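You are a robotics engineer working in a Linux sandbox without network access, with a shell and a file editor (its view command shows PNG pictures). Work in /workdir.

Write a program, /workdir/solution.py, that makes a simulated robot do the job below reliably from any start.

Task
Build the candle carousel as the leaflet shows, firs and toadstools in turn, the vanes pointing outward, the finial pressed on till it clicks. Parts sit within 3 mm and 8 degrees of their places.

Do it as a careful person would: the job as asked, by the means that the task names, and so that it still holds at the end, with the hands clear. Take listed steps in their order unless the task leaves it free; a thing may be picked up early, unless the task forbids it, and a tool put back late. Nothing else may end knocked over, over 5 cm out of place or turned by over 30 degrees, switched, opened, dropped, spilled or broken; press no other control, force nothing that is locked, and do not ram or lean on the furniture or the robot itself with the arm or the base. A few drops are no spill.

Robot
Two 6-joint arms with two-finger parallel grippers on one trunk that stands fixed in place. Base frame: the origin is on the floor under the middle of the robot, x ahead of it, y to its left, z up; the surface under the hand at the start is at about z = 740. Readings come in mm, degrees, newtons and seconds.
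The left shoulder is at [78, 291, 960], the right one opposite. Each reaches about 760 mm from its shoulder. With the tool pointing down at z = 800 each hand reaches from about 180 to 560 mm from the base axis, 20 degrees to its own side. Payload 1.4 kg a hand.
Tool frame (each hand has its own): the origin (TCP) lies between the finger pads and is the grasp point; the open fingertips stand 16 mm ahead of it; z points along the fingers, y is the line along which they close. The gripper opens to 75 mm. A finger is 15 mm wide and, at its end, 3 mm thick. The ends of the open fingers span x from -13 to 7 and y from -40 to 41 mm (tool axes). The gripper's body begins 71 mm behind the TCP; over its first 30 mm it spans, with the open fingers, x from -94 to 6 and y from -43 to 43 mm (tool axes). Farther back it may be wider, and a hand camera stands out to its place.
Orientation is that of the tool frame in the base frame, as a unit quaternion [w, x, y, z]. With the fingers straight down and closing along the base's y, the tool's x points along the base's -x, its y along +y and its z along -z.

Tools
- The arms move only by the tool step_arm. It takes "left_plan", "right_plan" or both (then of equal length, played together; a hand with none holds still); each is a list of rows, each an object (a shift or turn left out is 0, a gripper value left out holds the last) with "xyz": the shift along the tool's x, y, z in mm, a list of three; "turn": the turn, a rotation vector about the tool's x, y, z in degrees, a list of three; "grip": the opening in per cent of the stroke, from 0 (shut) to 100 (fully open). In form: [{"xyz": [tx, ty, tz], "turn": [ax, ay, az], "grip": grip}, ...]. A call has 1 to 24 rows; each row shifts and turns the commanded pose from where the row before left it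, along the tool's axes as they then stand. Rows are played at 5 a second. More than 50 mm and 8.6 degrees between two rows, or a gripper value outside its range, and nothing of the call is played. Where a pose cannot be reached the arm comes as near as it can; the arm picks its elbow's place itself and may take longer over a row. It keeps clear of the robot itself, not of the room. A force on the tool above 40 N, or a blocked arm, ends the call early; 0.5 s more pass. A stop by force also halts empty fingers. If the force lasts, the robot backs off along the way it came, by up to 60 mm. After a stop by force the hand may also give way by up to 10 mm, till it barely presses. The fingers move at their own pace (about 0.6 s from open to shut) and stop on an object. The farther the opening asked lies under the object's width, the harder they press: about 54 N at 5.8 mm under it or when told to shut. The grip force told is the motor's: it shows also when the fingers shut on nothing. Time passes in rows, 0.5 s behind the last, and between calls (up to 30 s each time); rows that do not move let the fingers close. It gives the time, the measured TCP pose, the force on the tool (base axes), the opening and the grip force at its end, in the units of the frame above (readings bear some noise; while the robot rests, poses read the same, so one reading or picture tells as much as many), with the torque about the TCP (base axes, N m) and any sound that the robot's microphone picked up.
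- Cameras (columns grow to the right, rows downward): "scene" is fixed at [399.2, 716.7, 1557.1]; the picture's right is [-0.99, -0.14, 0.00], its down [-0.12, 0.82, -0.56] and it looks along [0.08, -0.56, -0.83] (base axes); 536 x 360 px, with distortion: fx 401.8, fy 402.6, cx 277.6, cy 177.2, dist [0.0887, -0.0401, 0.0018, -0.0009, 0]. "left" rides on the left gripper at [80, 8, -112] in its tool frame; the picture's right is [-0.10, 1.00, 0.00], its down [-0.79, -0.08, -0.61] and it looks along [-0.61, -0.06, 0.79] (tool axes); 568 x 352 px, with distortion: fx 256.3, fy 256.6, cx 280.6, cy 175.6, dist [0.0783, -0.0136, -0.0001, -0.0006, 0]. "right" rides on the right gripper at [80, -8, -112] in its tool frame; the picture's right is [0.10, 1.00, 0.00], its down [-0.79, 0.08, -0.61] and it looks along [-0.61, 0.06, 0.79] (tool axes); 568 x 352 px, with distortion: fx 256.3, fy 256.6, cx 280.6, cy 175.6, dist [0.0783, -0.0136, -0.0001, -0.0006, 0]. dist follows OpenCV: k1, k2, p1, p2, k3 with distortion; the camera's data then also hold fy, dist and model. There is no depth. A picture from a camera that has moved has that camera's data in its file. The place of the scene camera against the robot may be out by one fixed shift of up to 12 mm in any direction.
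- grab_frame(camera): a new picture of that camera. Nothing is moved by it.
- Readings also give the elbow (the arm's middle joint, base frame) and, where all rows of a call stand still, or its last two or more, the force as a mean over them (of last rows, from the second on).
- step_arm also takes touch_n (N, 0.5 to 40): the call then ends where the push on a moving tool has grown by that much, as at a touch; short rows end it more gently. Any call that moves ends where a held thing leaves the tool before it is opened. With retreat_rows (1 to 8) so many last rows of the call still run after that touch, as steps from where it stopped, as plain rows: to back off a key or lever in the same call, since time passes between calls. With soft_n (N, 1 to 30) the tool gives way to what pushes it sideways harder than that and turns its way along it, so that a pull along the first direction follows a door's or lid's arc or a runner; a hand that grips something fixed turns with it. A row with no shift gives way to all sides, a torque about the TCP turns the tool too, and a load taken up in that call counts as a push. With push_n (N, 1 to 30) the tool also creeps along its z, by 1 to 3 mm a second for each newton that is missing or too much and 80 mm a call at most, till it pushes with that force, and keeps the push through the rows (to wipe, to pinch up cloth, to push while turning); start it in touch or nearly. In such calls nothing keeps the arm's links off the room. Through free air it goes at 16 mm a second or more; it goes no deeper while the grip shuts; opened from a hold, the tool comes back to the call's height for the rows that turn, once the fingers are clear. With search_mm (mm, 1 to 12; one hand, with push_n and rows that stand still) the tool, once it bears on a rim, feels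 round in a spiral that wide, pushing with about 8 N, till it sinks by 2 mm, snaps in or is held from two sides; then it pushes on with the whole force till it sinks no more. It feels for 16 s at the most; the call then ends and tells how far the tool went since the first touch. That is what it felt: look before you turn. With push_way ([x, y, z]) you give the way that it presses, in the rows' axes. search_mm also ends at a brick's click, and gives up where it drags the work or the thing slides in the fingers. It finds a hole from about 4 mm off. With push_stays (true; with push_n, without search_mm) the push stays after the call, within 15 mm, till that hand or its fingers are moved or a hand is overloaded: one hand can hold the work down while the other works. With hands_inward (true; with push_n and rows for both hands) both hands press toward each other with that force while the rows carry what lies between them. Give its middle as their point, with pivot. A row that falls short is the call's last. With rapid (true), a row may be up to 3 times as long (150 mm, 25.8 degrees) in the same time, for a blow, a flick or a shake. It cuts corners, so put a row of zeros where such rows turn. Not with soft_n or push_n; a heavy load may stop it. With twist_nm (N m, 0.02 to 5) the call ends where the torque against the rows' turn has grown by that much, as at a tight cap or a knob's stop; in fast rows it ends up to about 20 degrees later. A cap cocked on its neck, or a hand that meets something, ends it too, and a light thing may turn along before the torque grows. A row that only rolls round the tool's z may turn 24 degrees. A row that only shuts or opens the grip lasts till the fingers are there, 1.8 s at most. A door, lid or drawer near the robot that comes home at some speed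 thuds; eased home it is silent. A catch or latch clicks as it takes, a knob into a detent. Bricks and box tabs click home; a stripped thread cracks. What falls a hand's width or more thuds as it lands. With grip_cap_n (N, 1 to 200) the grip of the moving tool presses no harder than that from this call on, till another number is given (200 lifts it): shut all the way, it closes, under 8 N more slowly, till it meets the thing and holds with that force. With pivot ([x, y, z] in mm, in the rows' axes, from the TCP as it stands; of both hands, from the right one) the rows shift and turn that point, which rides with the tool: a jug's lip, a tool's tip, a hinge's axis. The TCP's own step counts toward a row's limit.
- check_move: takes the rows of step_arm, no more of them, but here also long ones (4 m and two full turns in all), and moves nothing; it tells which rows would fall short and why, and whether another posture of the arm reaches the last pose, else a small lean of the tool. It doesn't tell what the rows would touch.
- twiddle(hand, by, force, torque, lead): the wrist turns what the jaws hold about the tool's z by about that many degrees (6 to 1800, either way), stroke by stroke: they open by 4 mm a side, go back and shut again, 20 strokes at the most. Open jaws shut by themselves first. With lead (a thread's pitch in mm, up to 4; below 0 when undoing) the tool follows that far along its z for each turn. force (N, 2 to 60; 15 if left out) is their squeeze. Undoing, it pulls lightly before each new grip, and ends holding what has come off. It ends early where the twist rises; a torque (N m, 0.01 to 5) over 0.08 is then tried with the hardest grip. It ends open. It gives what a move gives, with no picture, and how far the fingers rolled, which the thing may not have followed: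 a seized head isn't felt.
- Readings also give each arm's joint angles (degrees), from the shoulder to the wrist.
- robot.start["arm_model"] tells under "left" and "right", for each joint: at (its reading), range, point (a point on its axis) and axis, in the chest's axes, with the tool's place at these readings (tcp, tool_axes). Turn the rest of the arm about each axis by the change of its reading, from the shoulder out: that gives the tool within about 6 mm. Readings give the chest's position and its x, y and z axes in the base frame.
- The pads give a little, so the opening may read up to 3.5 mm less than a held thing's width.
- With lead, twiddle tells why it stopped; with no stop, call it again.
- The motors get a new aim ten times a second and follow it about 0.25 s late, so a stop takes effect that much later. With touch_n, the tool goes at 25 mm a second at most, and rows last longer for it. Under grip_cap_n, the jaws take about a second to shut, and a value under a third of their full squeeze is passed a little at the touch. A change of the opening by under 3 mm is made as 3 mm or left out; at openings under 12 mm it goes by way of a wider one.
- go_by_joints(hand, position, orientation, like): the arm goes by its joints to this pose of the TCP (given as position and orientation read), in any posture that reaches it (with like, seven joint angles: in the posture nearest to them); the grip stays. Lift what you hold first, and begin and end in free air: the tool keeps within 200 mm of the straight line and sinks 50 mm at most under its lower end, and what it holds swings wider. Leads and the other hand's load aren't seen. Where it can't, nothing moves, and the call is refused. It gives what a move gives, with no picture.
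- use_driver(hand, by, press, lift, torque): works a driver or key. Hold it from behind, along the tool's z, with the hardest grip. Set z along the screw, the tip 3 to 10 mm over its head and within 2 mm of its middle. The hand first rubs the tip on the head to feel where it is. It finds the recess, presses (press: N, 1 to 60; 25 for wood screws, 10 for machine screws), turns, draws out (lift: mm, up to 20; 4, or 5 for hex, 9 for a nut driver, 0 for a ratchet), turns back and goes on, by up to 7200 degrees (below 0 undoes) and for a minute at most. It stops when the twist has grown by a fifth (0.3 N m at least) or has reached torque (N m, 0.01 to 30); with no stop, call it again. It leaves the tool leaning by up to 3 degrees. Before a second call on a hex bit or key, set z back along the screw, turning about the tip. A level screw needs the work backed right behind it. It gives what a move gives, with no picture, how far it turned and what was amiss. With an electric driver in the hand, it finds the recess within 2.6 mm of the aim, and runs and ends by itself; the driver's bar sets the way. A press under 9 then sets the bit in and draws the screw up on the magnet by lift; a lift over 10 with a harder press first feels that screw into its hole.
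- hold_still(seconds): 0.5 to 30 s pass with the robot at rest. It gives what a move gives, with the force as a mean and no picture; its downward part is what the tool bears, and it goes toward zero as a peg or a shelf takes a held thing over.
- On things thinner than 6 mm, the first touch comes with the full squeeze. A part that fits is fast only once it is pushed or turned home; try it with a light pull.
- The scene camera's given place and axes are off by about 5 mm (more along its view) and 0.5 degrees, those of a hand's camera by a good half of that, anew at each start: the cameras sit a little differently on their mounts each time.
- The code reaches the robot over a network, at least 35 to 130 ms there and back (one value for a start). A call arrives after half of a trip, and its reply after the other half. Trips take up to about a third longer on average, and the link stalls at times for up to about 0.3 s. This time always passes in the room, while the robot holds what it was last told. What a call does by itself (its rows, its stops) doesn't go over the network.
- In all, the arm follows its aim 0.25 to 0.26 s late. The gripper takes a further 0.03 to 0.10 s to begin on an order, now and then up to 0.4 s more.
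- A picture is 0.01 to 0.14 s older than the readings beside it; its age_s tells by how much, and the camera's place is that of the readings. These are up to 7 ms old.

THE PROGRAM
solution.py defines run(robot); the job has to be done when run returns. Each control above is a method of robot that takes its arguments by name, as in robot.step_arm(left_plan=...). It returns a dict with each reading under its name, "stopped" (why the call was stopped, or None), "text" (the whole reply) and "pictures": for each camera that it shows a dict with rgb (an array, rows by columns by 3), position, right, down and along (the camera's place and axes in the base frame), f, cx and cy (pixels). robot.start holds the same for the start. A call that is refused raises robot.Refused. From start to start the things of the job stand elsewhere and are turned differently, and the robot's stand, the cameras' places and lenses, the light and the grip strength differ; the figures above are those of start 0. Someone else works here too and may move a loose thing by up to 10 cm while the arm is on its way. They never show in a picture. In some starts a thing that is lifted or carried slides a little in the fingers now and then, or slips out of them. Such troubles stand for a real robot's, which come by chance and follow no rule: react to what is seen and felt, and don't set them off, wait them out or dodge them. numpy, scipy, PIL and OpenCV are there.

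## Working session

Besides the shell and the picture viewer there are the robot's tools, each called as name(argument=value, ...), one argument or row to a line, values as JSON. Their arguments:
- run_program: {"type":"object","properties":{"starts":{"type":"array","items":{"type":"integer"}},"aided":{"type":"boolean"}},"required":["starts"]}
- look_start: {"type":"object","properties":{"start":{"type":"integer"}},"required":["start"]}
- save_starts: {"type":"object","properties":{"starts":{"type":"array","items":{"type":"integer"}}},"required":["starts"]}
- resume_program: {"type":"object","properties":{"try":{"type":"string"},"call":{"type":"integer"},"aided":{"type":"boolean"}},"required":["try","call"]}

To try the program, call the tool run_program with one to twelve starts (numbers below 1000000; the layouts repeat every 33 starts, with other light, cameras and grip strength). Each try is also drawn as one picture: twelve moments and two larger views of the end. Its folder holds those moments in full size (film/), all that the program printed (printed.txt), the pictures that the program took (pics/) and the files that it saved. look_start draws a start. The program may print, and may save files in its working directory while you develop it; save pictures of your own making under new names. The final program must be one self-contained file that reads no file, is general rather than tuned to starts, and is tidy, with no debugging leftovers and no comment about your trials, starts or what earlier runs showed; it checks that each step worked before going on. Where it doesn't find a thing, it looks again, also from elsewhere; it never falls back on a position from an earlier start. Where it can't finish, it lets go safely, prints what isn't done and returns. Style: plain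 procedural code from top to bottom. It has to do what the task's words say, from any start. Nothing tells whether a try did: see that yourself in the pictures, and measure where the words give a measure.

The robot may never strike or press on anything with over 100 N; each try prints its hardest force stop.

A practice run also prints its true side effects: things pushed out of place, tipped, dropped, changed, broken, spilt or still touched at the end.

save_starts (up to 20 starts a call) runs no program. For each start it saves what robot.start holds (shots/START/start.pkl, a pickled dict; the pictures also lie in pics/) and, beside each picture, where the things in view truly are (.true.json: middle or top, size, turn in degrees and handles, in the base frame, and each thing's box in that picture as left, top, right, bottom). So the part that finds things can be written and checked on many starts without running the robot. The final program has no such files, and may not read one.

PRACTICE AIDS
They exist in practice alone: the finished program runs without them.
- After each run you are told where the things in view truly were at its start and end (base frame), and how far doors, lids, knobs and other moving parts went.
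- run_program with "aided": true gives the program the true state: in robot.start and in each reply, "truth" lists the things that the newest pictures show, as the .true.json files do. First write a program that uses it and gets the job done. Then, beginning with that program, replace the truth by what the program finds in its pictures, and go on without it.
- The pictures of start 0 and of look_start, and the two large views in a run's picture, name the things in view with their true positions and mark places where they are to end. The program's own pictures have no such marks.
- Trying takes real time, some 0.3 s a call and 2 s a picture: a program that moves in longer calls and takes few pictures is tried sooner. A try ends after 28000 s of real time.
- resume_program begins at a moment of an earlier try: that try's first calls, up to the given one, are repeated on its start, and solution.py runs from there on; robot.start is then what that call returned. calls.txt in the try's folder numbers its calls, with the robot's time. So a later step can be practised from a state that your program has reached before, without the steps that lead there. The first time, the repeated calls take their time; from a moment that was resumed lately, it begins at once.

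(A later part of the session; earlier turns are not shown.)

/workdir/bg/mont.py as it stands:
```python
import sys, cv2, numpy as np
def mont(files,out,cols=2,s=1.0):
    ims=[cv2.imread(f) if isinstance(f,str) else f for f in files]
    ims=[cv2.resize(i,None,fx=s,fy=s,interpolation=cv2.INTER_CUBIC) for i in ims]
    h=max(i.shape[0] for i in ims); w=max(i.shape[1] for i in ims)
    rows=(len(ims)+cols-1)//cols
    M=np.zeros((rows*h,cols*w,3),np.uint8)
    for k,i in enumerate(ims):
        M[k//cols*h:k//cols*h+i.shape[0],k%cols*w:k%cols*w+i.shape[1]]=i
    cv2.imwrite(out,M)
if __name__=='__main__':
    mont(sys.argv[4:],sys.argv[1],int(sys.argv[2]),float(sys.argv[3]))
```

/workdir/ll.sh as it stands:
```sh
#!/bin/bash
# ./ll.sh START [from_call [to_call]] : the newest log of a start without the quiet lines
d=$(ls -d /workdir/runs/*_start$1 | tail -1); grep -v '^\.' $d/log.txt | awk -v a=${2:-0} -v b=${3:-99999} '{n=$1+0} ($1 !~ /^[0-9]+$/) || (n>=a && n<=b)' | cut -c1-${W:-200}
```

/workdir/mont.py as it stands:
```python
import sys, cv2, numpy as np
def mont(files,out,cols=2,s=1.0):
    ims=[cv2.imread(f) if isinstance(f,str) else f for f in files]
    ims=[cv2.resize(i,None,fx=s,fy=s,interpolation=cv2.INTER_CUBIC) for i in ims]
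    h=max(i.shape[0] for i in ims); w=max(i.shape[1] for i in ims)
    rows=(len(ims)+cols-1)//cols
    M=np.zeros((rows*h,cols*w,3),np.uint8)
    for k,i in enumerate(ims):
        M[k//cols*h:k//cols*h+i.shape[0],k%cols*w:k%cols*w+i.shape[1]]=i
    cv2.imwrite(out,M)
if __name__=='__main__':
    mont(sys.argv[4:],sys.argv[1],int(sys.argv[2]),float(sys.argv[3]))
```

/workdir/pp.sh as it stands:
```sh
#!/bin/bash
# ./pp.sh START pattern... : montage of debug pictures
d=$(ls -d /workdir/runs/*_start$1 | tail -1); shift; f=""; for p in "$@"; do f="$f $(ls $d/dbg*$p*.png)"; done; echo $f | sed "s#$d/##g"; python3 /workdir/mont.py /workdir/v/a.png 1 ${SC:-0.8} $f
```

```bash
cd /workdir && d=runs/027_start102; ls $d | grep -v '^ck\|^sb\|^dbg' ; grep -n "thud\|heard" $d/texts.txt | cut -c1-220 | head -20; ./ll.sh 102 1090 1420 | grep -v " -- " | cut -c1-190 | head -120
```

```text
calls.txt
film
film.png
log.txt
pics
printed.txt
solution.py
texts.txt
837:1546 step_arm ('right_plan', 17) 3155.0 14.0 21.3 [0.4, -0.6, 0.9] [-1.5, -2.0, -0.4] ['heard: snap']
 1090 hold vane [(0.43), (0.0)] 57 1.1 [0.1 -0.2 -0. 0.2 0.1 0.5]
 1090 find_held [(0.48), (0.27), (0.27), (0.22), (0.24), (0.21), (0.22)] [0.2 -0.7 -0.4 -1.5 -0.1 2.4]
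 1093 hold vane [(0.47), (0.0)] 57 1.1 [0. -0.1 -0. 0.2 0.1 0. ]
 1093 line_up [-1.3 4.5 3.3] [-1. 1. 0.9] [-1.5 -0.5 0.1] [-0.2 -0.7 0.5]
 1096 hold vane [(0.45), (0.0)] 40 1.1 [-0.1 -0.1 -0.1 0.3 0.1 -0.1]
 1096 find_held [(0.42), (0.21), (0.29), (0.29), (0.25), (0.3), (0.45)] [-1.2 -0.4 0.2 -4. -1.1 3.9]
 1096 entry [-1.2 2.5 -5. ] [-0.4 0.1 0.8]
 1100 hold vane [(0.54), (0.0)] 9 1.1 [-0. -0. -0. -0. 0. 0.]
 1100 pushed 3 [0.7 2.2 -1.4 7. -3.3 2.6] [0.7 0. 0.9] False [-27. 28. 8. 9. 48. -18.]
 1105 left vane 0.18 52 [-0.5 -1.1 -4.3 1.8 3.9 -4.9] [([1.08, 0.08, 137.18, 0.15, -0.31, -106.62])]
 1114 left vane 0.13 337 [-0.3 0.8 -2.7 -0.2 0.9 -9.4] [([0.71, -0.25, 138. , -0.39, -0.04, -107.74])]
 1114 SETBACK the vane is not on its seat
 1122 fetch vane left 6 67.0 390 at[65.52 2.48 21.32] w2.0 tilt82 [94. 172. 23.] 38 30
 1122 turn hub -33.03168674106041 left 2 [-0. -3.1 43.5] 20.00000000000001
 1131 reached hub 0.9 [0.6 0.1 0.3]
 1138 fetch vane left 8 12.0 262 at[64.93 3.62 21.85] w2.0 tilt78 [94. 172. 23.] 38 30
 1142 before vane 0.42 85 True [1.3 -0.1 0.8 -1.8 2.5 2.4]
 1142 weak vane 0.43 88
 1148 reached vane 0.9 [-0.4 -0.8 0.3]
 1149 gap 0.0 2.0
 1151 SETBACK the fingers did not close well on the vane
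 1159 fetch vane left 73 35.0 None at[4.46 0.29 -4.6 ] w8.386070894028656 tilt159 [82. 61. 21.] 152 34
 1160 SETBACK the left hand did not get to its goal
 1160 fetch vane left 9 38.0 374 at[71.79 -10.47 15.22] w2.0 tilt106 [-175. -336. 10.] 73 18
 1164 before vane 0.6 97 True [-0. -0.1 -0.3 1. 1. -0.7]
 1170 reached vane 0.9 [1. -0.8 1.4]
 1173 hold vane [(0.87)] 39 1.1 [0.1 -0.1 0. 0.4 -0.3 -0.4]
 1174 hold vane [(0.86)] 39 1.1 [0.1 -0.1 0. -0.1 -0. 0.1]
 1174 deliver vane left inf inf (39, 'at[35.14 5.55 22.76] w2.0 tilt71')
 1180 hold vane [(0.82), (0.72)] 138 1.1 [0. -0.1 -0.1 -0.7 0.3 -1.8]
 1184 hold vane [(0.63), (0.43)] 82 1.1 [-0. -0.3 -0.1 0.4 1.7 3. ]
 1184 find_held [(0.49), (0.72), (0.69), (0.66), (0.53), (0.5)] [2.1 0.6 -4.5 -2.2 1. -2.3]
 1188 hold vane [(0.86), (0.64)] 85 1.1 [-0.1 0. 0.3 -1.3 -0.2 0.1]
 1192 hold vane [(0.84), (0.68)] 101 1.1 [-0. 0.1 0.3 -1. 0.6 0.2]
 1196 hold vane [(0.79), (0.63)] 88 1.1 [-0.1 0.1 0.7 -0.9 0.1 -0.2]
 1196 reached vane 0.6 [0.8 0.8 0.2]
 1204 hold vane [(0.67), (0.83)] 98 1.1 [-0.2 0.2 0.1 2. 0.5 0.1]
 1206 hold vane [(0.68)] 56 1.1 [-0.2 -1.3 0.1 -2.8 -0.6 2.5]
 1206 deliver vane right 2.5 2.5 None
 1210 hold vane [(0.73), (0.7)] 289 1.1 [-0.5 1. 2.1 3.3 0.4 -2.1]
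 1210 hold vane [(0.77), (0.7)] 287 1.1 [-0.1 0.1 -0.3 -0. 0.1 -0.2]
 1220 line_up [-0. 3.2 4.1] [-1. -0.8 -1.1] [0.3 -0.1 0.8]
 1223 entry [0.2 0. -6.1] [1.6 -0.1 0.4]
 1227 pushed 3 [-0.2 0.5 0.5 2.3 1.2 1.5] [-1.8 -0.4 1.1] False [54. 40. 12. -30. -25. 86.]
 1232 left vane 0.76 307 [-0.1 0.5 0.3 2.2 2.7 0.2] [([-0.25, 1.65, 137.95, 1.59, -1.89, -142.3 ])]
 1232 fetch vane left 33 inf None at[2.41 -0.55 -4.05] w6.673471993959234 tilt166 [82. 61. 21.] 152 22
 1232 turn hub 60.0 left 3 [-0. -3.1 43.5] 20.00000000000001
 1243 reached hub 0.9 [1. 0.1 0.4]
 1251 fetch vane left 15 66.0 461 at[-0. -0. -4.] w5.9 tilt180 [82. 61. 21.] 152 34
 1251 turn hub 60.0 left 3 [-2.7 -1.5 43.5] 20.00000000000001
 1260 reached hub 0.9 [0. -0.7 -0.6]
 1267 fetch vane left 47 66.0 None at[4.32 -3.53 -4.08] w8.47522168566731 tilt154 [82. 61. 21.] 152 22
 1267 turn hub 60.0 left 4 [-3.9 2.3 42.8] 29.999999999999993
 1277 reached hub 0.9 [1.1 -0.7 0.3]
 1284 fetch vane left 34 36.0 None at[2.92 -1.5 -3.77] w7.3470095079711095 tilt161 [82. 61. 21.] 152 30
 1287 before vane 0.78 126 True [0.5 0.4 -0.1 -0.1 0.1 -0.1]
 1293 reached vane 0.9 [0.8 -0.1 -1.5]
 1296 hold vane [(0.08)] 72 12.3 [-0. -0.4 -0. -1.5 1. 2.5]
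 1296 find_held [(0.08), (0.07), (0.2), (0.11), (0.18), (0.15)] [-0.3 4.6 7.6 -4.7 0.9 17.4]
 1297 hold vane [(0.27)] 58 12.3 [-0.5 0.7 -0.1 -0.9 -1.2 -0.8]
 1297 find_held [(0.28), (0.14), (0.12), (0.12), (0.16), (0.15), (0.11)] [-0.9 0.8 0.1 -0.7 -0.9 -1.5]
 1302 SETBACK it is not to be seen how the vane sits in the hand
 1310 fetch vane left 53 64.0 None at[62.22 2.46 28.77] w30.905574882217763 tilt8 [95. 81. 9.] 6 34
 1313 before vane 0.06 182 True [1.4 0.9 -0.3 0.1 1. -5.8]
 1313 SETBACK the vane is not where it was
 1322 fetch vane left 38 48.0 None at[41.92 -8.32 11.92] w13.795594936005507 tilt150 [81. 50. 23.] 149 14
 1326 look left [((0.45), 542), ((0.41), 691)] [0. 0. 0. 0. 0. 0.]
 1326 before vane 0.55 140 False [0.1 0.1 0.3 -1.1 0.1 -1.1]
 1341 reached vane 0 [-2.5 -1.6 -2.7]
 1344 look left [((0.32), 413), ((0.45), 419)] [0. 0. 0. 0. 0. 0.]
 1344 lift 35 [-4.6 2.3 26.2] [1.9 -0.1 -1.9]
 1344 hold vane [(0.34)] 61 0.8 [-1.4 0.7 -0.3 1.6 2.5 0.9]
 1344 find_held [(0.3), (0.29), (0.24), (0.25), (0.37), (0.24), (0.26)] [-4.8 2.3 8.7 12.9 15. -0.7]
 1345 look left [((0.33), 407), ((0.45), 414)] [0. 0. 0. 0. 0. 0.]
 1345 hold vane [(0.33)] 72 0.8 [-0.5 -0.5 1. -0.5 1. 1. ]
 1345 find_held [(0.35), (0.28), (0.4), (0.24), (0.33), (0.27), (0.33)] [-1.6 -1.5 2.7 -2.3 0.7 2.6]
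 1345 deliver vane left inf inf (41, 'at[64.13 4.65 22.34] w2.0 tilt74')
 1350 look left [((0.0), 0), ((0.0), 0)] [0. 0. 0. 0. 0. 0.]
 1351 hold vane [(0.13), (0.33)] 362 0.8 [0.5 -0.8 0.6 0.9 1. 1. ]
 1351 find_held [(0.22), (0.21), (0.2), (0.21), (0.29), (0.28), (0.31)] [6.8 -11.9 4.3 -42.4 -9. 15.8]
 1351 SETBACK the right hand cannot reach its goal
 1352 look left [((0.0), 0), ((0.0), 0)] [0. 0. 0. 0. 0. 0.]
 1352 hold vane [(0.68)] 172 0.8 [0.6 0.2 -2.8 -0.1 -2. -0.2]
 1352 deliver vane left inf inf (43, 'at[64.13 4.65 22.34] w2.0 tilt74')
 1358 look left [((0.0), 0), ((0.0), 0)] [0. 0. 0. 0. 0. 0.]
 1359 hold vane [(0.72), (0.67)] 328 0.8 [0.6 0.1 -2.5 0.5 -1.5 0. ]
 1362 look left [((0.0), 0), ((0.0), 0)] [0. 0. 0. 0. 0. 0.]
 1363 hold vane [(0.73), (0.61)] 334 0.8 [0.4 -0.2 -1.4 0.3 -0.1 0.3]
 1366 look left [((0.0), 0), ((0.0), 0)] [0. 0. 0. 0. 0. 0.]
 1367 hold vane [(0.73), (0.55)] 342 0.8 [0.3 0.4 -0.8 0.7 0.1 -0.6]
 1370 look left [((0.0), 0), ((0.0), 0)] [0. 0. 0. 0. 0. 0.]
 1371 hold vane [(0.74), (0.57)] 342 0.8 [0.3 -0. -0.4 0.2 0.4 -0. ]
 1371 reached vane 0.7 [-0.2 1.3 0.4]
 1372 look left [((0.0), 0), ((0.0), 0)] [0. 0. 0. 0. 0. 0.]
 1376 SETBACK the right hand did not get the vane
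 1377 look left [((0.0), 0), ((0.0), 0)] [0. 0. 0. 0. 0. 0.]
 1377 hold vane [(0.73)] 170 0.8 [-0.1 0.1 0.5 0.1 0.3 -0.1]
 1377 deliver vane left inf inf (48, 'at[67.96 7.56 23.71] w2.0 tilt74')
 1384 look left [((0.0), 11), ((0.0), 18)] [0. 0. 0. 0. 0. 0.]
 1385 look right [((0.0), 0), ((0.0), 0)] [0. 0. 0. 0. 0. 0.]
 1385 hold vane [(0.65), (0.68)] 317 0.8 [0.2 -0.1 -0.7 -0.2 -0.3 -0. ]
 1388 look left [((0.0), 15), ((0.0), 18)] [0. 0. 0. 0. 0. 0.]
 1389 look right [((0.0), 0), ((0.0), 0)] [0. 0. 0. 0. 0. 0.]
 1389 hold vane [(0.65), (0.67)] 327 0.8 [0.4 0. -0.6 -0.2 0.4 -0.1]
 1392 look left [((0.0), 15), ((0.0), 18)] [0. 0. 0. 0. 0. 0.]
 1393 look right [((0.0), 0), ((0.0), 0)] [0. 0. 0. 0. 0. 0.]
 1393 hold vane [(0.65), (0.66)] 338 0.8 [0.4 0.1 -0.3 0.1 0.8 -0.2]
 1393 reached vane 0.9 [-1.4 0. 0.5]
 1394 look left [((0.0), 15), ((0.0), 18)] [0. 0. 0. 0. 0. 0.]
 1395 look right [((0.0), 0), ((0.0), 0)] [0. 0. 0. 0. 0. 0.]
 1398 SETBACK the right hand did not get the vane
 1399 look left [((0.0), 17), ((0.0), 20)] [0. 0. 0. 0. 0. 0.]
 1399 hold vane [(0.64)] 169 0.8 [-0. -0. -0.1 -0.2 -0.2 0. ]
 1399 deliver vane left inf inf (49, 'at[67.96 7.56 23.71] w2.0 tilt74')
 1405 look left [((0.0), 0), ((0.0), 0)] [0. 0. 0. 0. 0. 0.]
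 1406 hold vane [(0.73), (0.5)] 246 0.8 [0.2 -0.8 0.5 -1.2 1.4 0.8]
 1409 look left [((0.0), 0), ((0.0), 0)] [0. 0. 0. 0. 0. 0.]
 1410 hold vane [(0.76), (0.46)] 228 0.8 [0.1 -0.6 0.1 -2. 0.2 0.5]
 1413 look left [((0.0), 0), ((0.0), 0)] [0. 0. 0. 0. 0. 0.]
 1414 hold vane [(0.78), (0.61)] 219 0.8 [0.4 -0.6 -0.3 -1.1 0.9 0.6]
```

```bash
cd /workdir && d=runs/027_start102; awk '$1>=1372 && $1<=1377' $d/texts.txt | cut -c1-140; awk '$1>=1393 && $1<=1398' $d/texts.txt | cut -c1-140; ls $d/film; ls $d | grep dbg | tail -42 | tr '\n' ' '; ./ll.sh 102 1040 1089 | cut -c1-170
```

```text
1374 step_arm ('right_plan', 1) 2823.8 0.6 9.2 [-0.3, 0.3, 0.0] [0.6, -0.9, 0.8] []
1375 step_arm ('right_plan', 1) 2824.8 0.8 15.1 [1.2, -0.9, 0.6] [-0.6, -1.2, 0.9] []
1376 step_arm ('right_plan', 10) 2827.5 0.8 15.1 [0.5, 0.4, 0.5] [1.1, 1.2, 0.4] []
1396 step_arm ('right_plan', 1) 2866.2 0.6 6.7 [-0.1, -0.5, 0.2] [-1.2, -0.1, 0.7] []
1397 step_arm ('right_plan', 1) 2867.5 0.8 14.8 [1.0, -1.0, 0.2] [-0.8, -1.1, 0.3] []
1398 step_arm ('right_plan', 10) 2870.1 0.8 14.8 [0.1, 0.4, 0.1] [0.3, 1.2, -0.2] []
00_0s.png
01_49s.png
02_148s.png
03_251s.png
04_423s.png
05_822s.png
06_1024s.png
07_1413s.png
08_1751s.png
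09_2164s.png
10_2960s.png
11_3191s.png
dbg0775_left.png dbg0778_wheel.png dbg0793_took.png dbg0798_over.png dbg0838_left.png dbg0883_took.png dbg0887_over.png dbg0909_left.png dbg0923_took.png dbg0944_swap.png dbg0958_over.png dbg0977_left.png dbg0995_took.png dbg1016_swap.png dbg1028_over.png dbg1052_left.png dbg1075_took.png dbg1079_over.png dbg1105_left.png dbg1114_left.png dbg1138_wheel.png dbg1173_took.png dbg1198_swap.png dbg1210_over.png dbg1232_left.png dbg1251_wheel.png dbg1267_wheel.png dbg1284_wheel.png dbg1296_took.png dbg1313_gone.png dbg1344_took.png dbg1373_swap.png dbg1395_swap.png dbg1428_swap.png dbg1441_over.png dbg1466_left.png dbg1489_took.png dbg1496_hole.png dbg1503_hole.png dbg1508_over.png dbg1551_left.png dbg1561_review.png  1040 line_up [-0.5 3.6 4. ] [0.5 -2.2 -0.5] [-0.8 1.2 1.5] [-0. -0.4 1.1]
 1043 entry [0.1 0.2 -5.4] [0.9 -0.4 1.8]
 1047 pushed 3 [-0.3 0.7 0.4 3.3 0.7 1. ] [-1.7 -1.7 1.5] False [55. 44. 1. -19. -0. -81.]
 1052 left vane 0.78 350 [0.3 0.2 0.4 2.8 -1.1 0.2] [([0.04, 0.3 , 138.05, 0.4 , -0.36, -106.4 ])]
 1052 -- 1514s cpu321 353MB 17 seated
 1052 fetch vane left 37 40.0 None at[19.44 -6.56 23.66] w36.20153318589722 tilt68 [103. -147. 0.] 40 14
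 1057 before vane 0.6 138 True [1.1 1. 0.6 -0.3 2.1 1.1]
 1072 reached vane 0 [-1.6 -0.1 -2.4]
 1075 hold vane [(0.13)] 146 1.1 [-0.2 -0.1 -0.3 -0.2 -0.8 -1. ]
 1075 find_held [(0.13), (0.35), (0.37), (0.31), (0.25), (0.21), (0.25)] [9.3 -6.8 -3.5 -20. 4.4 -1.7]
 1075 -- 1542s cpu329 353MB 17 seated
 1076 hold vane [(0.39)] 104 1.1 [-0.3 -0.1 0.3 -0.4 -0.1 0.5]
 1076 find_held [(0.39), (0.21), (0.21), (0.37), (0.31), (0.31), (0.16)] [-0.5 -0.2 0.8 -0.4 -0.1 0.5]
 1076 deliver vane left 1.8 1.8 None
 1079 look left [((0.0), 0), ((0.45), 623)] [0. 0. 0. 0. 0. 0.]
 1079 hold vane [(0.36), (0.0)] 99 1.1 [-0.4 -0.2 0.8 -1.3 0.3 0.6]
 1079 find_held [(0.36), (0.31), (0.32), (0.27), (0.3), (0.21)] [-0.9 -0. 1.8 -1.3 0.4 0.3]
 1079 hold vane [(0.35), (0.0)] 105 1.1 [-0.1 -0. 0.3 0.1 0.1 0. ]
 1079 find_held [(0.34), (0.31), (0.21), (0.3), (0.18), (0.19), (0.26)] [-0.3 -0. 0.7 -0.1 0.3 -0. ]
 1083 hold vane [(0.49), (0.0)] 62 1.1 [-0.3 0.3 -0. 0. -0.6 0.3]
 1087 hold vane [(0.43), (0.0)] 57 1.1 [0.2 -0.5 -0. 0.1 0.3 0.1]
 1087 find_held [(0.46), (0.31), (0.41), (0.25), (0.35), (0.24), (0.19)] [0.6 -1.1 -1.1 -1. -0.1 1.6]
```

View /workdir/runs/027_start102/film.png

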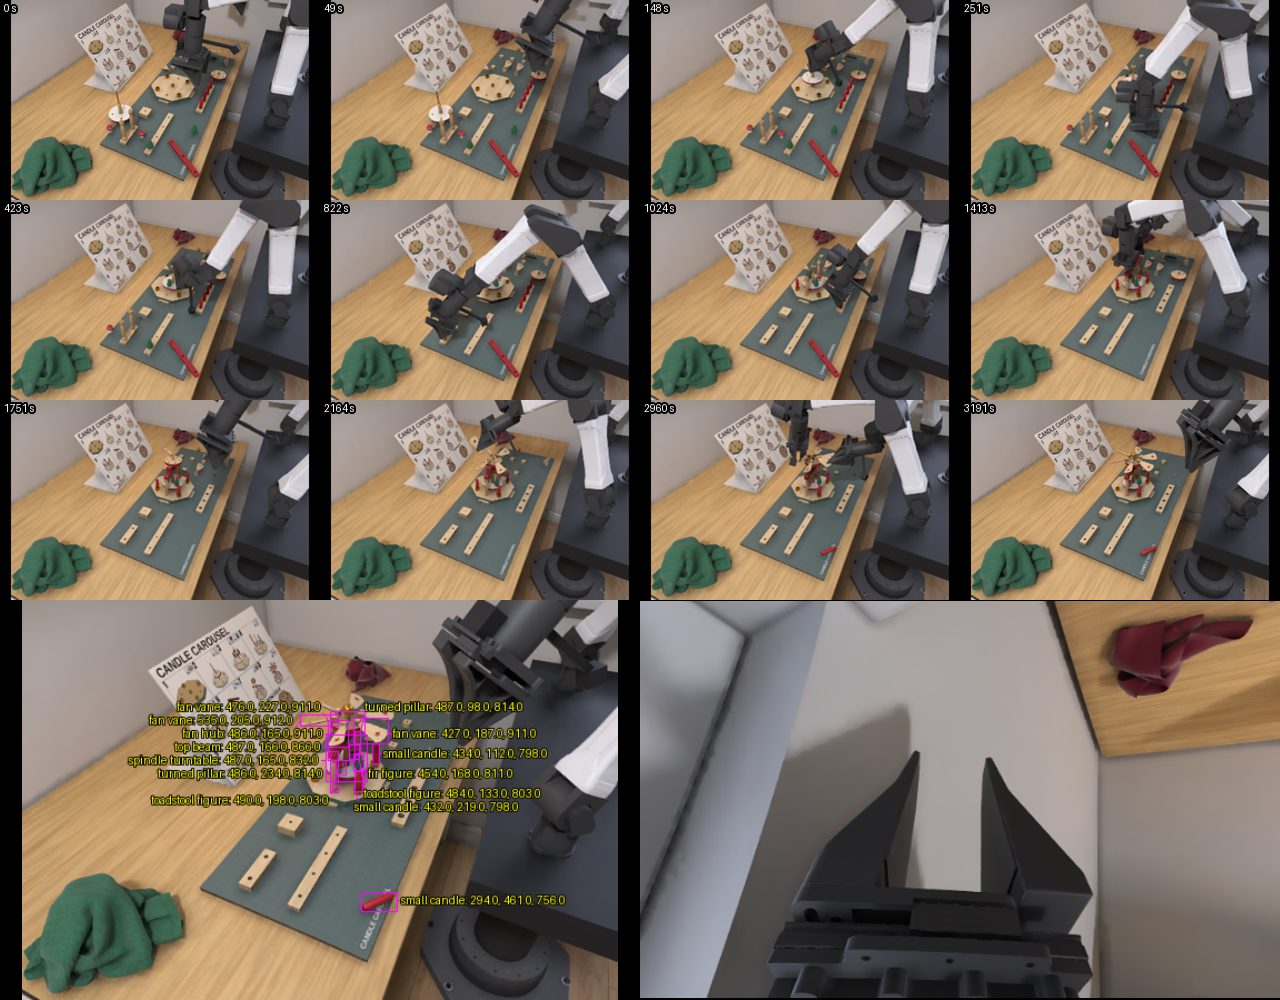

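```bash
cd /workdir && SC=0.7 ./pp.sh 102 1075_took 1079_over 1296_took 1395_swap
```

```text
dbg1075_took.png dbg1079_over.png dbg1296_took.png dbg1395_swap.png
```

View /workdir/v/a.png

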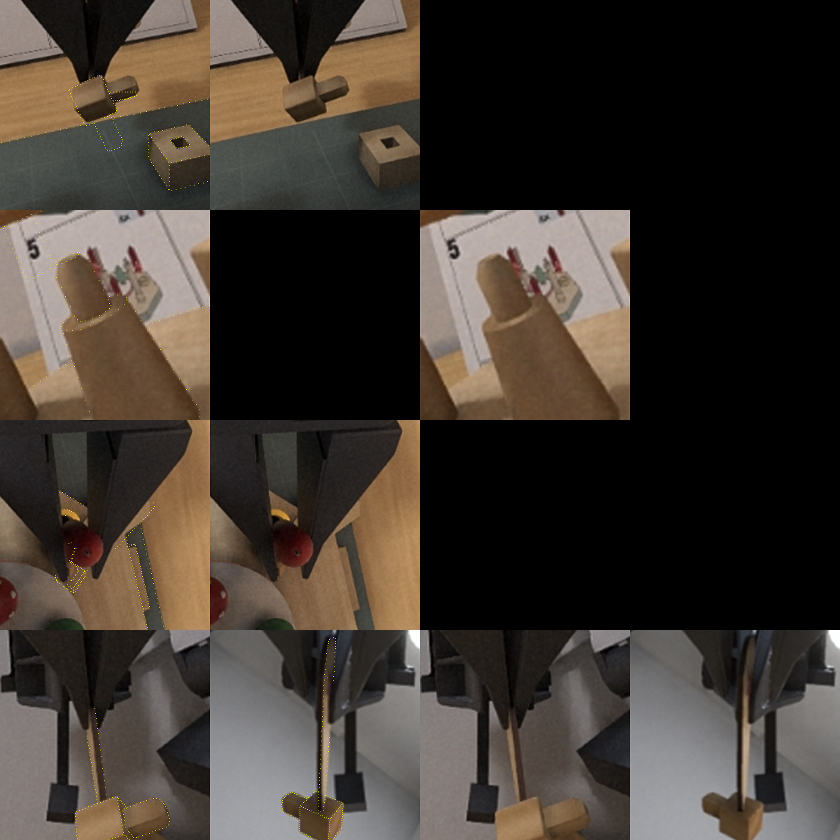

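```bash
cd /workdir && cat src/b_models.py src/d_arm.py
```

```text
# ---------------------------------------------------------------- the kit, its parts and the grippers

TABLE_Z = -9.0
MAT_X, MAT_Y = (-213.3, 115.6), (-399.6, 399.6)
BASE_TOP = 17.7
CUPS = ring(76.15, 4, 0, 45)
PILLAR_HOLES = [at(0, -68), at(0, 68)]
FIGURE_RACK = [at(-63.3, y) for y in (184, 238, 292, 346)]
VANE_BLOCKS = [at(x, y) for x in (-63.3, 2.7, 68.7) for y in (-165.2, -285.2)]
CANDLE_RACK = [at(-163.3, y) for y in (-75, -25, 25, 75)]
PILLAR_RACK = [at(36.7, y, 1) for y in (297, 353)]
SPINDLE_BLOCK = at(36.7, 200)


def kit_shape():
    cup = [lathe([(10.35, BASE_TOP), (10.35, 29.7)], GOLD), hole(13.9, 29.7, GOLD)]
    vane_block = [prism(rectangle(20, 20), 0, 14), patch(rectangle(6.1, 6.1), 14, DARK, WOOD)]
    return shape(
        prism(ring(95.3 / np.cos(np.pi / 8), 8, 0, 22.5), 0, BASE_TOP, WOOD, ANY),
        lathe([(7.8, BASE_TOP), (7.8, 29.6)], GOLD), hole(5.4, 29.6, GOLD),
        *[placed(p, frame(place)) for p in cup for place in CUPS],
        *[placed(hole(7.6, BASE_TOP), T) for T in PILLAR_HOLES],
        *[placed(prism(rectangle(10, 50), 0, 5), spin(a) @ at(101, 0)) for a in (0, 90, 180, 270)],
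        placed(prism(rectangle(24.2, 210), 0, 10), at(-63.3, 265)), *[placed(hole(6.1, 10), T) for T in FIGURE_RACK],
        placed(prism(rectangle(40, 40), 0, 20), SPINDLE_BLOCK), placed(hole(6.3, 20), SPINDLE_BLOCK),
        placed(prism(rectangle(28, 200), 0, 10), at(-163.3, 0)), placed(lathe([(2.5, 0), (2.5, 12)], WOOD), at(-153.3, -190)),
        placed(prism(rectangle(26.2, 90), 0, 14), at(36.7, 325)),
        *[placed(p, T) for p in vane_block for T in VANE_BLOCKS],
        flat=[prism(block(MAT_X, MAT_Y, 0)[[0, 2, 3, 1]], TABLE_Z, 0, MAT, ANY, step=4)])


def turntable_shape():
    profile = [(1.3, 0), (2.87, 2), (2.87, 26), (48, 26), (48, 33.8), (8.8, 33.8), (6.9, 40),
               (6.9, 80.2), (4.4, 85), (2.87, 85), (2.87, 148), (1.3, 150)]
    return shape(lathe(profile, [GOLD] * 3 + [RED, RED, WHITE] + [WOOD] * 4 + [GOLD] * 3),
                 *[placed(hole(5.6, 33.8, WHITE), frame(place)) for place in ring(33, 4)])


def fir_shape():
    profile = [(2, 0), (2.66, 1), (2.66, 7.5), (5.8, 7.5), (5.8, 18.1), (12.2, 18.1), (6.9, 30.2), (10.2, 30.2),
               (5, 41.2), (7.7, 41.2), (0.4, 54.4)]
    return shape(lathe(profile, [ANY] * 5 + [GREEN] * 7))


def toadstool_shape():
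    profile = [(2, 0), (2.66, 1), (2.66, 7.4), (7, 7.4), (6.9, 27.5), (12.4, 27.5), (12.4, 30.2), (11.4, 32),
               (9.3, 36), (5.3, 38.8), (0.5, 40)]
    return shape(lathe(profile, [ANY] * 3 + [WHITE] * 2 + [RED] * 7))


def pillar_shape():
    return shape(lathe([(2.5, 0), (3.4, 1), (3.4, 13), (8.5, 13), (8.5, 24.6), (5.6, 31), (7.3, 45), (7.55, 60),
                        (7.3, 77), (5.5, 92), (7.95, 98.2), (7.95, 107.7), (2.88, 107.7), (2.88, 118.8),
                        (2.2, 119.8)], WOOD))


def candle_shape():
    return shape(lathe([(5.9, 0), (6.9, 1.5), (6.9, 56), (1.1, 64)], RED))


def beam_shape():
    half = np.array([(78, -9), (81, -6), (81, 6), (78, 9)])
    holes = [placed(hole(diameter, z, RED, facing), at(x, 0))
             for x, diameter in ((-68, 6.25), (0, 7.2), (68, 6.25)) for z, facing in ((9, 1), (0, -1))]
    return shape(prism(np.r_[half, -half], 0, 9, RED, RED), *holes)


def hub_shape():
    profile = [(7, 0), (7, 12), (37, 12), (37, 24), (7, 24), (5, 40), (2.6, 40), (2.6, 47), (1.9, 48)]
    socket = patch(rectangle(6.16, 6.16), 24, DARK, WOOD)
    return shape(lathe(profile, [WOOD, WOOD, RED, RED] + [WOOD] * 6),
                 *[placed(socket, spin(a) @ at(28, 0)) for a in range(0, 360, 60)])


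BLADE = at(0, 0, 20.15) @ spin(25.2, X)


def vane_shape():
    half = np.array([(5.8, -4.4), (24.1, -11.1), (66, -18), (73.1, -11)])
    blade = prism(np.r_[half, [(75, 0)], half[::-1] * (1, -1)], -0.95, 0.95, WOOD, ANY)
    star = ring(8, 10, 0, 90) * np.tile([1, 0.47], 5)[:, None] + 56 * X
    peg = loft([np.c_[rectangle(side, side), [z] * 4] for side, z in ((3.9, 2), (5.9, 3.3), (5.9, 13.4))], WOOD, 1)
    prints = [patch(star, 0.95 * facing, RED, WOOD, facing) for facing in (1, -1)]
    return shape(peg, prism(rectangle(11.5, 11.5), 13.4, 27, step=1), *[placed(p, BLADE) for p in (blade, *prints)])


BALL = 9.6


def finial_shape():
    a = np.linspace(-np.arcsin(BALL / 11.7), 1.48, 16)
    return shape(lathe(11.7 * np.c_[np.cos(a), np.sin(a) - np.sin(a[0])], GOLD), hole(5.7, 0, GOLD, -1))


def finger_shape(side):
    """One finger in the tool's frame with the gripper shut."""
    sections = [[(far, side * inner, z), (7.8, side * inner, z), (7.8, side * outer, z),
                 (far, side * (inner + 2.5), z)][::side]
                for z, far, inner, outer in ((-55.5, -78.8, 1.9, 24.3), (-36, -51.3, 2.7, 16.5),
                                             (-12.9, -29.4, 0.7, 6.8), (13.6, -4.6, -0.45, 2.15))]
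    return shape(loft(sections, DARK), piece(solids=[block((-97, 8), (0, side * 28), (-72, -55))]))


def palm_shape(body):
    """The gripper's body, the wrist and the camera on its stalk, in the tool's frame."""
    wrist = np.r_[ring(36, 8, -200), ring(36, 8, -100)] - 44 * X
    camera = [block((-20, 80), (-16, 16), (-136, -116)), block((72, 104), (-24, 24), (-138, -106))]
    return shape(piece(solids=[*body.solids, wrist, *camera]))


KIT = kit_shape()
SHAPES = dict(turntable=turntable_shape(), fir=fir_shape(), toadstool=toadstool_shape(), pillar=pillar_shape(),
              candle=candle_shape(), beam=beam_shape(), hub=hub_shape(), vane=vane_shape(), finial=finial_shape())
COUNTS = dict(turntable=1, fir=2, toadstool=2, pillar=2, candle=4, beam=1, hub=1, vane=6, finial=1)
FINGERS = {side: finger_shape(side) for side in (-1, 1)}
BODY = shape(piece(solids=[block((-97, 8), (-52, 52), (-101, -65))]))
PALM = palm_shape(BODY)
STAND = shape(piece(solids=[block((-90, 163), (-420, 420), (800, 858))]))


# ---------------------------------------------------------------- the arms
# Joints are counted from the pose with the upper arm upright and the rest pointing straight ahead.

JOINT_LIMITS = np.array([(-115, 115), (-75, 110), (-60, 79), (-83, 83), (-72, 72), (-112, 112)])
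UPPER_ARM, FOREARM, WRIST_LINK = 264.0, np.array([245.0, 0, 60]), 74.0
FLANGE = at(166.3, 0, -44) @ spin(90, Y)


def links(q):
    """The frames of the shoulder, the elbow, the forearm's end, the wrist and the tool on the arm's foot."""
    shoulder = spin(q[..., 0]) @ at(20, 0) @ spin(q[..., 1], Y)
    elbow = shoulder @ at(0, 0, UPPER_ARM) @ spin(q[..., 2], Y)
    end = elbow @ frame(FOREARM) @ spin(q[..., 3], Y)
    wrist = end @ at(WRIST_LINK, 0) @ spin(q[..., 4])
    return shoulder, elbow, end, wrist, wrist @ spin(q[..., 5], X) @ FLANGE


def solve_joints(tool):
    """The joint angles for poses of the tool on the arm's foot; NaN where the arm is too short."""
    wrist = tool @ inv(FLANGE)
    x, y, z = np.moveaxis(wrist[..., :3, 3], -1, 0)
    heading = np.arctan2(y, x)
    R = spin(-np.degrees(heading)) @ wrist
    slope = np.arctan2(-R[..., 2, 0], R[..., 0, 0])
    out, up = np.hypot(x, y) - 20 - WRIST_LINK * np.cos(slope), z + WRIST_LINK * np.sin(slope)
    length = norm(FOREARM)
    with np.errstate(invalid='ignore'):
        bend = np.arccos((out ** 2 + up ** 2 - UPPER_ARM ** 2 - length ** 2) / (2 * UPPER_ARM * length))
    lean = np.arctan2(out, up) - np.arctan2(length * np.sin(bend), UPPER_ARM + length * np.cos(bend))
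    elbow = bend - np.arctan2(FOREARM[0], FOREARM[2])
    return np.degrees(np.stack([heading, lean, elbow, slope - lean - elbow, np.arcsin(np.clip(R[..., 1, 0], -1, 1)),
                                np.arctan2(-R[..., 1, 2], R[..., 1, 1])], -1))


def joint_room(q):
    """How many degrees the tightest joint has left; below zero where the pose is out of reach."""
    return np.nan_to_num(np.minimum(q - JOINT_LIMITS[:, 0], JOINT_LIMITS[:, 1] - q).min(-1), nan=-99)


def read_pose(reply, name):
    w, x, y, z = reply[name + '_orientation']
    return frame(reply[name + '_position'], Rotation.from_quat([x, y, z, w]).as_matrix())


def new_hand(start, name, side):
    """All that is known about one arm.

    q and aim are its read and its commanded joints; origin is its foot in the kit's frame; errors are the offsets
    of its joints and of that origin, learned from the sightings of the kit; fix is what the last sighting left over.
    """
    picture = start['pictures'][name]
    axes = Rotation.from_matrix(np.transpose([picture['right'], picture['down'], picture['along']])).as_matrix()
    foot = frame(np.add(start['chest position'], (60, 300 * side, 0)))
    q = solve_joints(inv(foot) @ read_pose(start, name))
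    return Bag(name=name, side=side, foot=foot, q=q, aim=q.copy(), gap=start[name + '_finger_gap'], held=None,
               mount=inv(read_pose(start, name)) @ frame(picture['position'], axes), origin=at(-480, -70, -749) @ foot,
               errors=np.zeros(12), doubt=np.diag(ERROR_SPREAD ** 2), sightings=[], fix=np.eye(4),
               shunned=[], greys=[np.array([-0.015, 0.035, -0.02])])


# ---------------------------------------------------------------- where the hands truly are

ERROR_SPREAD = np.array([3, 3, 3, 3, 3, 3, 60, 60, 15, 0.4, 0.4, 5])
UNEXPLAINED = np.diag([1.0] * 3 + [0.22] * 3) ** 2


def modelled_pose(hand, q, errors):
    return nudged(hand.origin, errors[..., 6:]) @ links(q + errors[..., :6])[-1]


def tool_pose(hand, q=None):
    return modelled_pose(hand, hand.q if q is None else q, hand.errors) @ hand.fix


def joints_for(hand, tool):
    return solve_joints(inv(nudged(hand.origin, hand.errors[6:])) @ tool @ inv(hand.fix)) - hand.errors[:6]


def error_slopes(hand, q):
    """The modelled poses for rows of joints, and how they change with each of the arm's errors."""
    poses = modelled_pose(hand, q[:, None], hand.errors + 0.01 * np.eye(13, 12, -1))
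    return poses[:, 0], np.swapaxes(offset(poses[:, :1], poses[:, 1:]), 1, 2) / 0.01


def learn_errors(hand, tool, weight):
    """Adds a sighting of the tool's true pose and fits the arm's errors to all sightings."""
    hand.sightings.append((hand.q, tool, weight @ np.linalg.inv(np.eye(6) + UNEXPLAINED @ weight)))
    q, tools, weights = map(np.array, zip(*hand.sightings))
    for _ in range(3):
        poses, slopes = error_slopes(hand, q)
        misses = offset(poses, tools)
        trust = weights / (1 + np.einsum('ni,nij,nj->n', misses, weights, misses) / 200)[:, None, None]
        hand.doubt = np.linalg.inv(np.einsum('nia,nij,njb->ab', slopes, trust, slopes) + np.diag(ERROR_SPREAD ** -2.0))
        hand.errors = hand.errors + hand.doubt @ (np.einsum('nia,nij,nj->a', slopes, trust, misses)
                                                  - hand.errors / ERROR_SPREAD ** 2)
    hand.fix = inv(modelled_pose(hand, hand.q, hand.errors)) @ tool


def other(job, hand):
    return next(h for h in job.hands if h is not hand)


def gripper_nodes(hand, tool, doubt, palm=PALM):
    fingers = [node(at(0, side * hand.gap / 2), tool, FINGERS[side], doubt=doubt) for side in (-1, 1)]
    return [*fingers, node(np.eye(4), tool, palm, doubt=doubt)]
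```

```bash
cd /workdir && ./ll.sh 124 950 1180 | grep -v " -- \|look " | cut -c1-150 | grep -v "hold vane" ; d=runs/027_start124; for n in 1102 1132 1161; do awk -v n=$n '$1>=n-1 && $1<=n' $d/texts.txt | cut -c1-100; done
```

```text
 951 find_held [(0.32), (0.32), (0.28), (0.46), (0.5), (0.46)] [-3.9 -2.8 4.3 -19.4 8.8 7.1]
 952 deliver vane right inf inf (35, 'at[31.39 7.13 23.5 ] w2.0 tilt65')
 961 find_held [(0.45), (0.46), (0.28), (0.38), (0.45), (0.45)] [-0.2 0.7 -0.3 0.8 1.1 2.8]
 965 find_held [(0.5), (0.2), (0.27), (0.25), (0.49), (0.24), (0.32)] [0.7 -1.4 -1.2 -3.7 0.7 0.8]
 965 SETBACK the left hand cannot reach its goal
 966 deliver vane right inf inf (35, 'at[31.39 7.13 23.5 ] w2.0 tilt65')
 980 find_held [(0.4), (0.41), (0.41), (0.4), (0.34), (0.35)] [-0.2 1.2 -0. 2.3 1.9 1.7]
 984 find_held [(0.38), (0.33), (0.34), (0.29), (0.37), (0.4), (0.33)] [0. -1.5 0.2 -6. 0.5 1.7]
 988 find_held [(0.48), (0.46), (0.45), (0.45), (0.48), (0.48)] [0.3 -0.5 -0.3 -1.9 -0.7 0.8]
 992 find_held [(0.45), (0.44), (0.45), (0.43), (0.45), (0.43)] [0.2 1.1 0.2 2.6 -1.3 1.2]
 992 reached vane 0 [2.7 -1.7 -8.7]
 993 SETBACK the left hand does not get round the vane
 994 deliver vane right inf inf (35, 'at[31.39 7.13 23.5 ] w2.0 tilt65')
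 1000 find_held [(0.43), (0.44), (0.41), (0.48), (0.33), (0.49)] [0.1 0.7 -0.9 0.2 0.5 0.3]
 1004 find_held [(0.4), (0.44), (0.3), (0.4), (0.4), (0.4), (0.36)] [0.1 0.5 -1. -1.1 0.4 -0.6]
 1008 find_held [(0.37), (0.35), (0.35), (0.3), (0.32), (0.34)] [0. -0.3 -0.3 1.2 0.6 -0.2]
 1012 find_held [(0.38), (0.44), (0.37), (0.3), (0.37), (0.32), (0.3)] [0.2 -18. 2.3 -19.3 0. 0.3]
 1017 find_held [(0.29), (0.32), (0.45), (0.3), (0.32), (0.34), (0.24)] [-1.8 3.2 1.4 -3.8 1.1 3.4]
 1017 reached vane 0.6 [-0.2 3.4 -10.1]
 1018 SETBACK the left hand does not get round the vane
 1019 find_held [(0.16), (0.44), (0.3), (0.47), (0.42), (0.56), (0.26)] [2.3 11.8 -4.7 10.5 -0.1 -1.6]
 1019 deliver vane right inf inf (35, 'at[32.74 6.8 23.35] w2.0 tilt66')
 1033 find_held [(0.44), (0.45), (0.39), (0.43), (0.44)] [-0.2 0.8 0.1 3.1 0.8 2. ]
 1033 reached vane 0.9 [0.4 0.3 0. ]
 1043 deliver vane left 2.3 2.3 None
 1057 line_up [2.2 -1.7 4.2] [-0.5 1.3 0.4] [0.1 -0.2 -0.8]
 1060 entry [0. -0. -4.5] [1.6 -0.4 1.4]
 1064 pushed 3 [0.3 0.6 0.5 2.7 -1.6 0.5] [-0.1 -0.2 0.4] False [-18. 18. 45. -42. -17. -90.]
 1069 left vane 0.6 244 [0.1 -0. 0.5 0.6 -3. 0.6] [([0.25, -1.53, 138. , 2.1 , 1.52, -103.21])]
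 1069 fetch vane right 27 36.0 None at[45.38 -11.21 17.38] w11.71750975795828 tilt87 [-50. -342. 10.] 73 26
 1074 before vane 0.66 217 True [-0.2 -0.3 -0.6 -0. 0.7 -0.4]
 1080 reached vane 0.9 [-0.4 -0.9 -1.3]
 1083 find_held [(0.16), (0.69), (0.61), (0.78), (0.63), (0.59), (0.46)] [-1.6 -1.5 6.3 -27.1 -5.8 -5.4]
 1084 deliver vane right inf inf (41, 'at[35.14 5.55 22.76] w2.0 tilt71')
 1091 find_held [(0.45), (0.44), (0.43), (0.42), (0.44), (0.47), (0.49)] [0.2 -1.1 0.4 -0.7 1.1 0.3]
 1095 find_held [(0.51), (0.45), (0.5), (0.48), (0.5), (0.54)] [-0.3 -0.1 -2. 0.4 4. -0.2]
 1099 reached vane 0.9 [-1.5 0.8 1. ]
 1104 SETBACK the left hand did not get the vane
 1105 deliver vane right inf inf (44, 'at[35.14 5.55 22.76] w2.0 tilt71')
 1117 find_held [(0.54), (0.55), (0.54), (0.55), (0.38), (0.55)] [-0.7 -0.1 -1. -0.7 1.7 -0.7]
 1121 find_held [(0.43), (0.36), (0.51), (0.41), (0.49), (0.42)] [-4.5 -0.9 0.3 0.6 2.9 3.1]
 1125 find_held [(0.48), (0.35), (0.52), (0.29), (0.55), (0.59)] [0.4 0.2 -0.4 1.8 0.6 -0.6]
 1129 reached vane 0.6 [1.1 1.1 -0. ]
 1134 SETBACK the left hand did not get the vane
 1135 deliver vane right inf inf (48, 'at[35.14 5.55 22.76] w2.0 tilt71')
 1142 find_held [(0.39), (0.45), (0.4), (0.47), (0.41), (0.4), (0.37)] [2.5 0.6 -1.2 0.5 1.8 0.7]
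 1154 find_held [(0.48), (0.43), (0.28), (0.25), (0.41), (0.3), (0.45)] [0.2 0.4 0.1 1. 0.9 0.6]
 1158 find_held [(0.48), (0.45), (0.37), (0.33), (0.41), (0.38), (0.37)] [0.6 0.7 0.3 0.3 -0.1 -1.1]
 1158 reached vane 0.6 [-0.3 -2. 0.1]
 1163 SETBACK the left hand did not get the vane
 1164 deliver vane right inf inf (49, 'at[72.34 -1.6 23.55] w36.0 tilt72')
1102 step_arm ('left_plan', 1) 2189.0 5.3 0.8 [-0.7, 1.7, 0.0] [-0.1, -0.4, 1.2] []
1132 step_arm ('left_plan', 1) 2245.0 11.0 0.8 [-0.4, 1.6, -0.7] [-1.5, -0.1, 0.3] []
1161 step_arm ('left_plan', 1) 2300.3 10.6 0.8 [-0.5, 2.4, -0.3] [0.4, -0.4, 0.2] []
```

```bash
cd /workdir && ls runs/027_start124 | grep swap | tr '\n' ' '; SC=0.85 ./pp.sh 124 1101_swap 1131_swap 1160_swap 1035_swap
```

```text
dbg0373_swap.png dbg0896_swap.png dbg1035_swap.png dbg1101_swap.png dbg1131_swap.png dbg1160_swap.png dbg1186_swap.png dbg1289_swap.png dbg1101_swap.png dbg1131_swap.png dbg1160_swap.png dbg1035_swap.png
```

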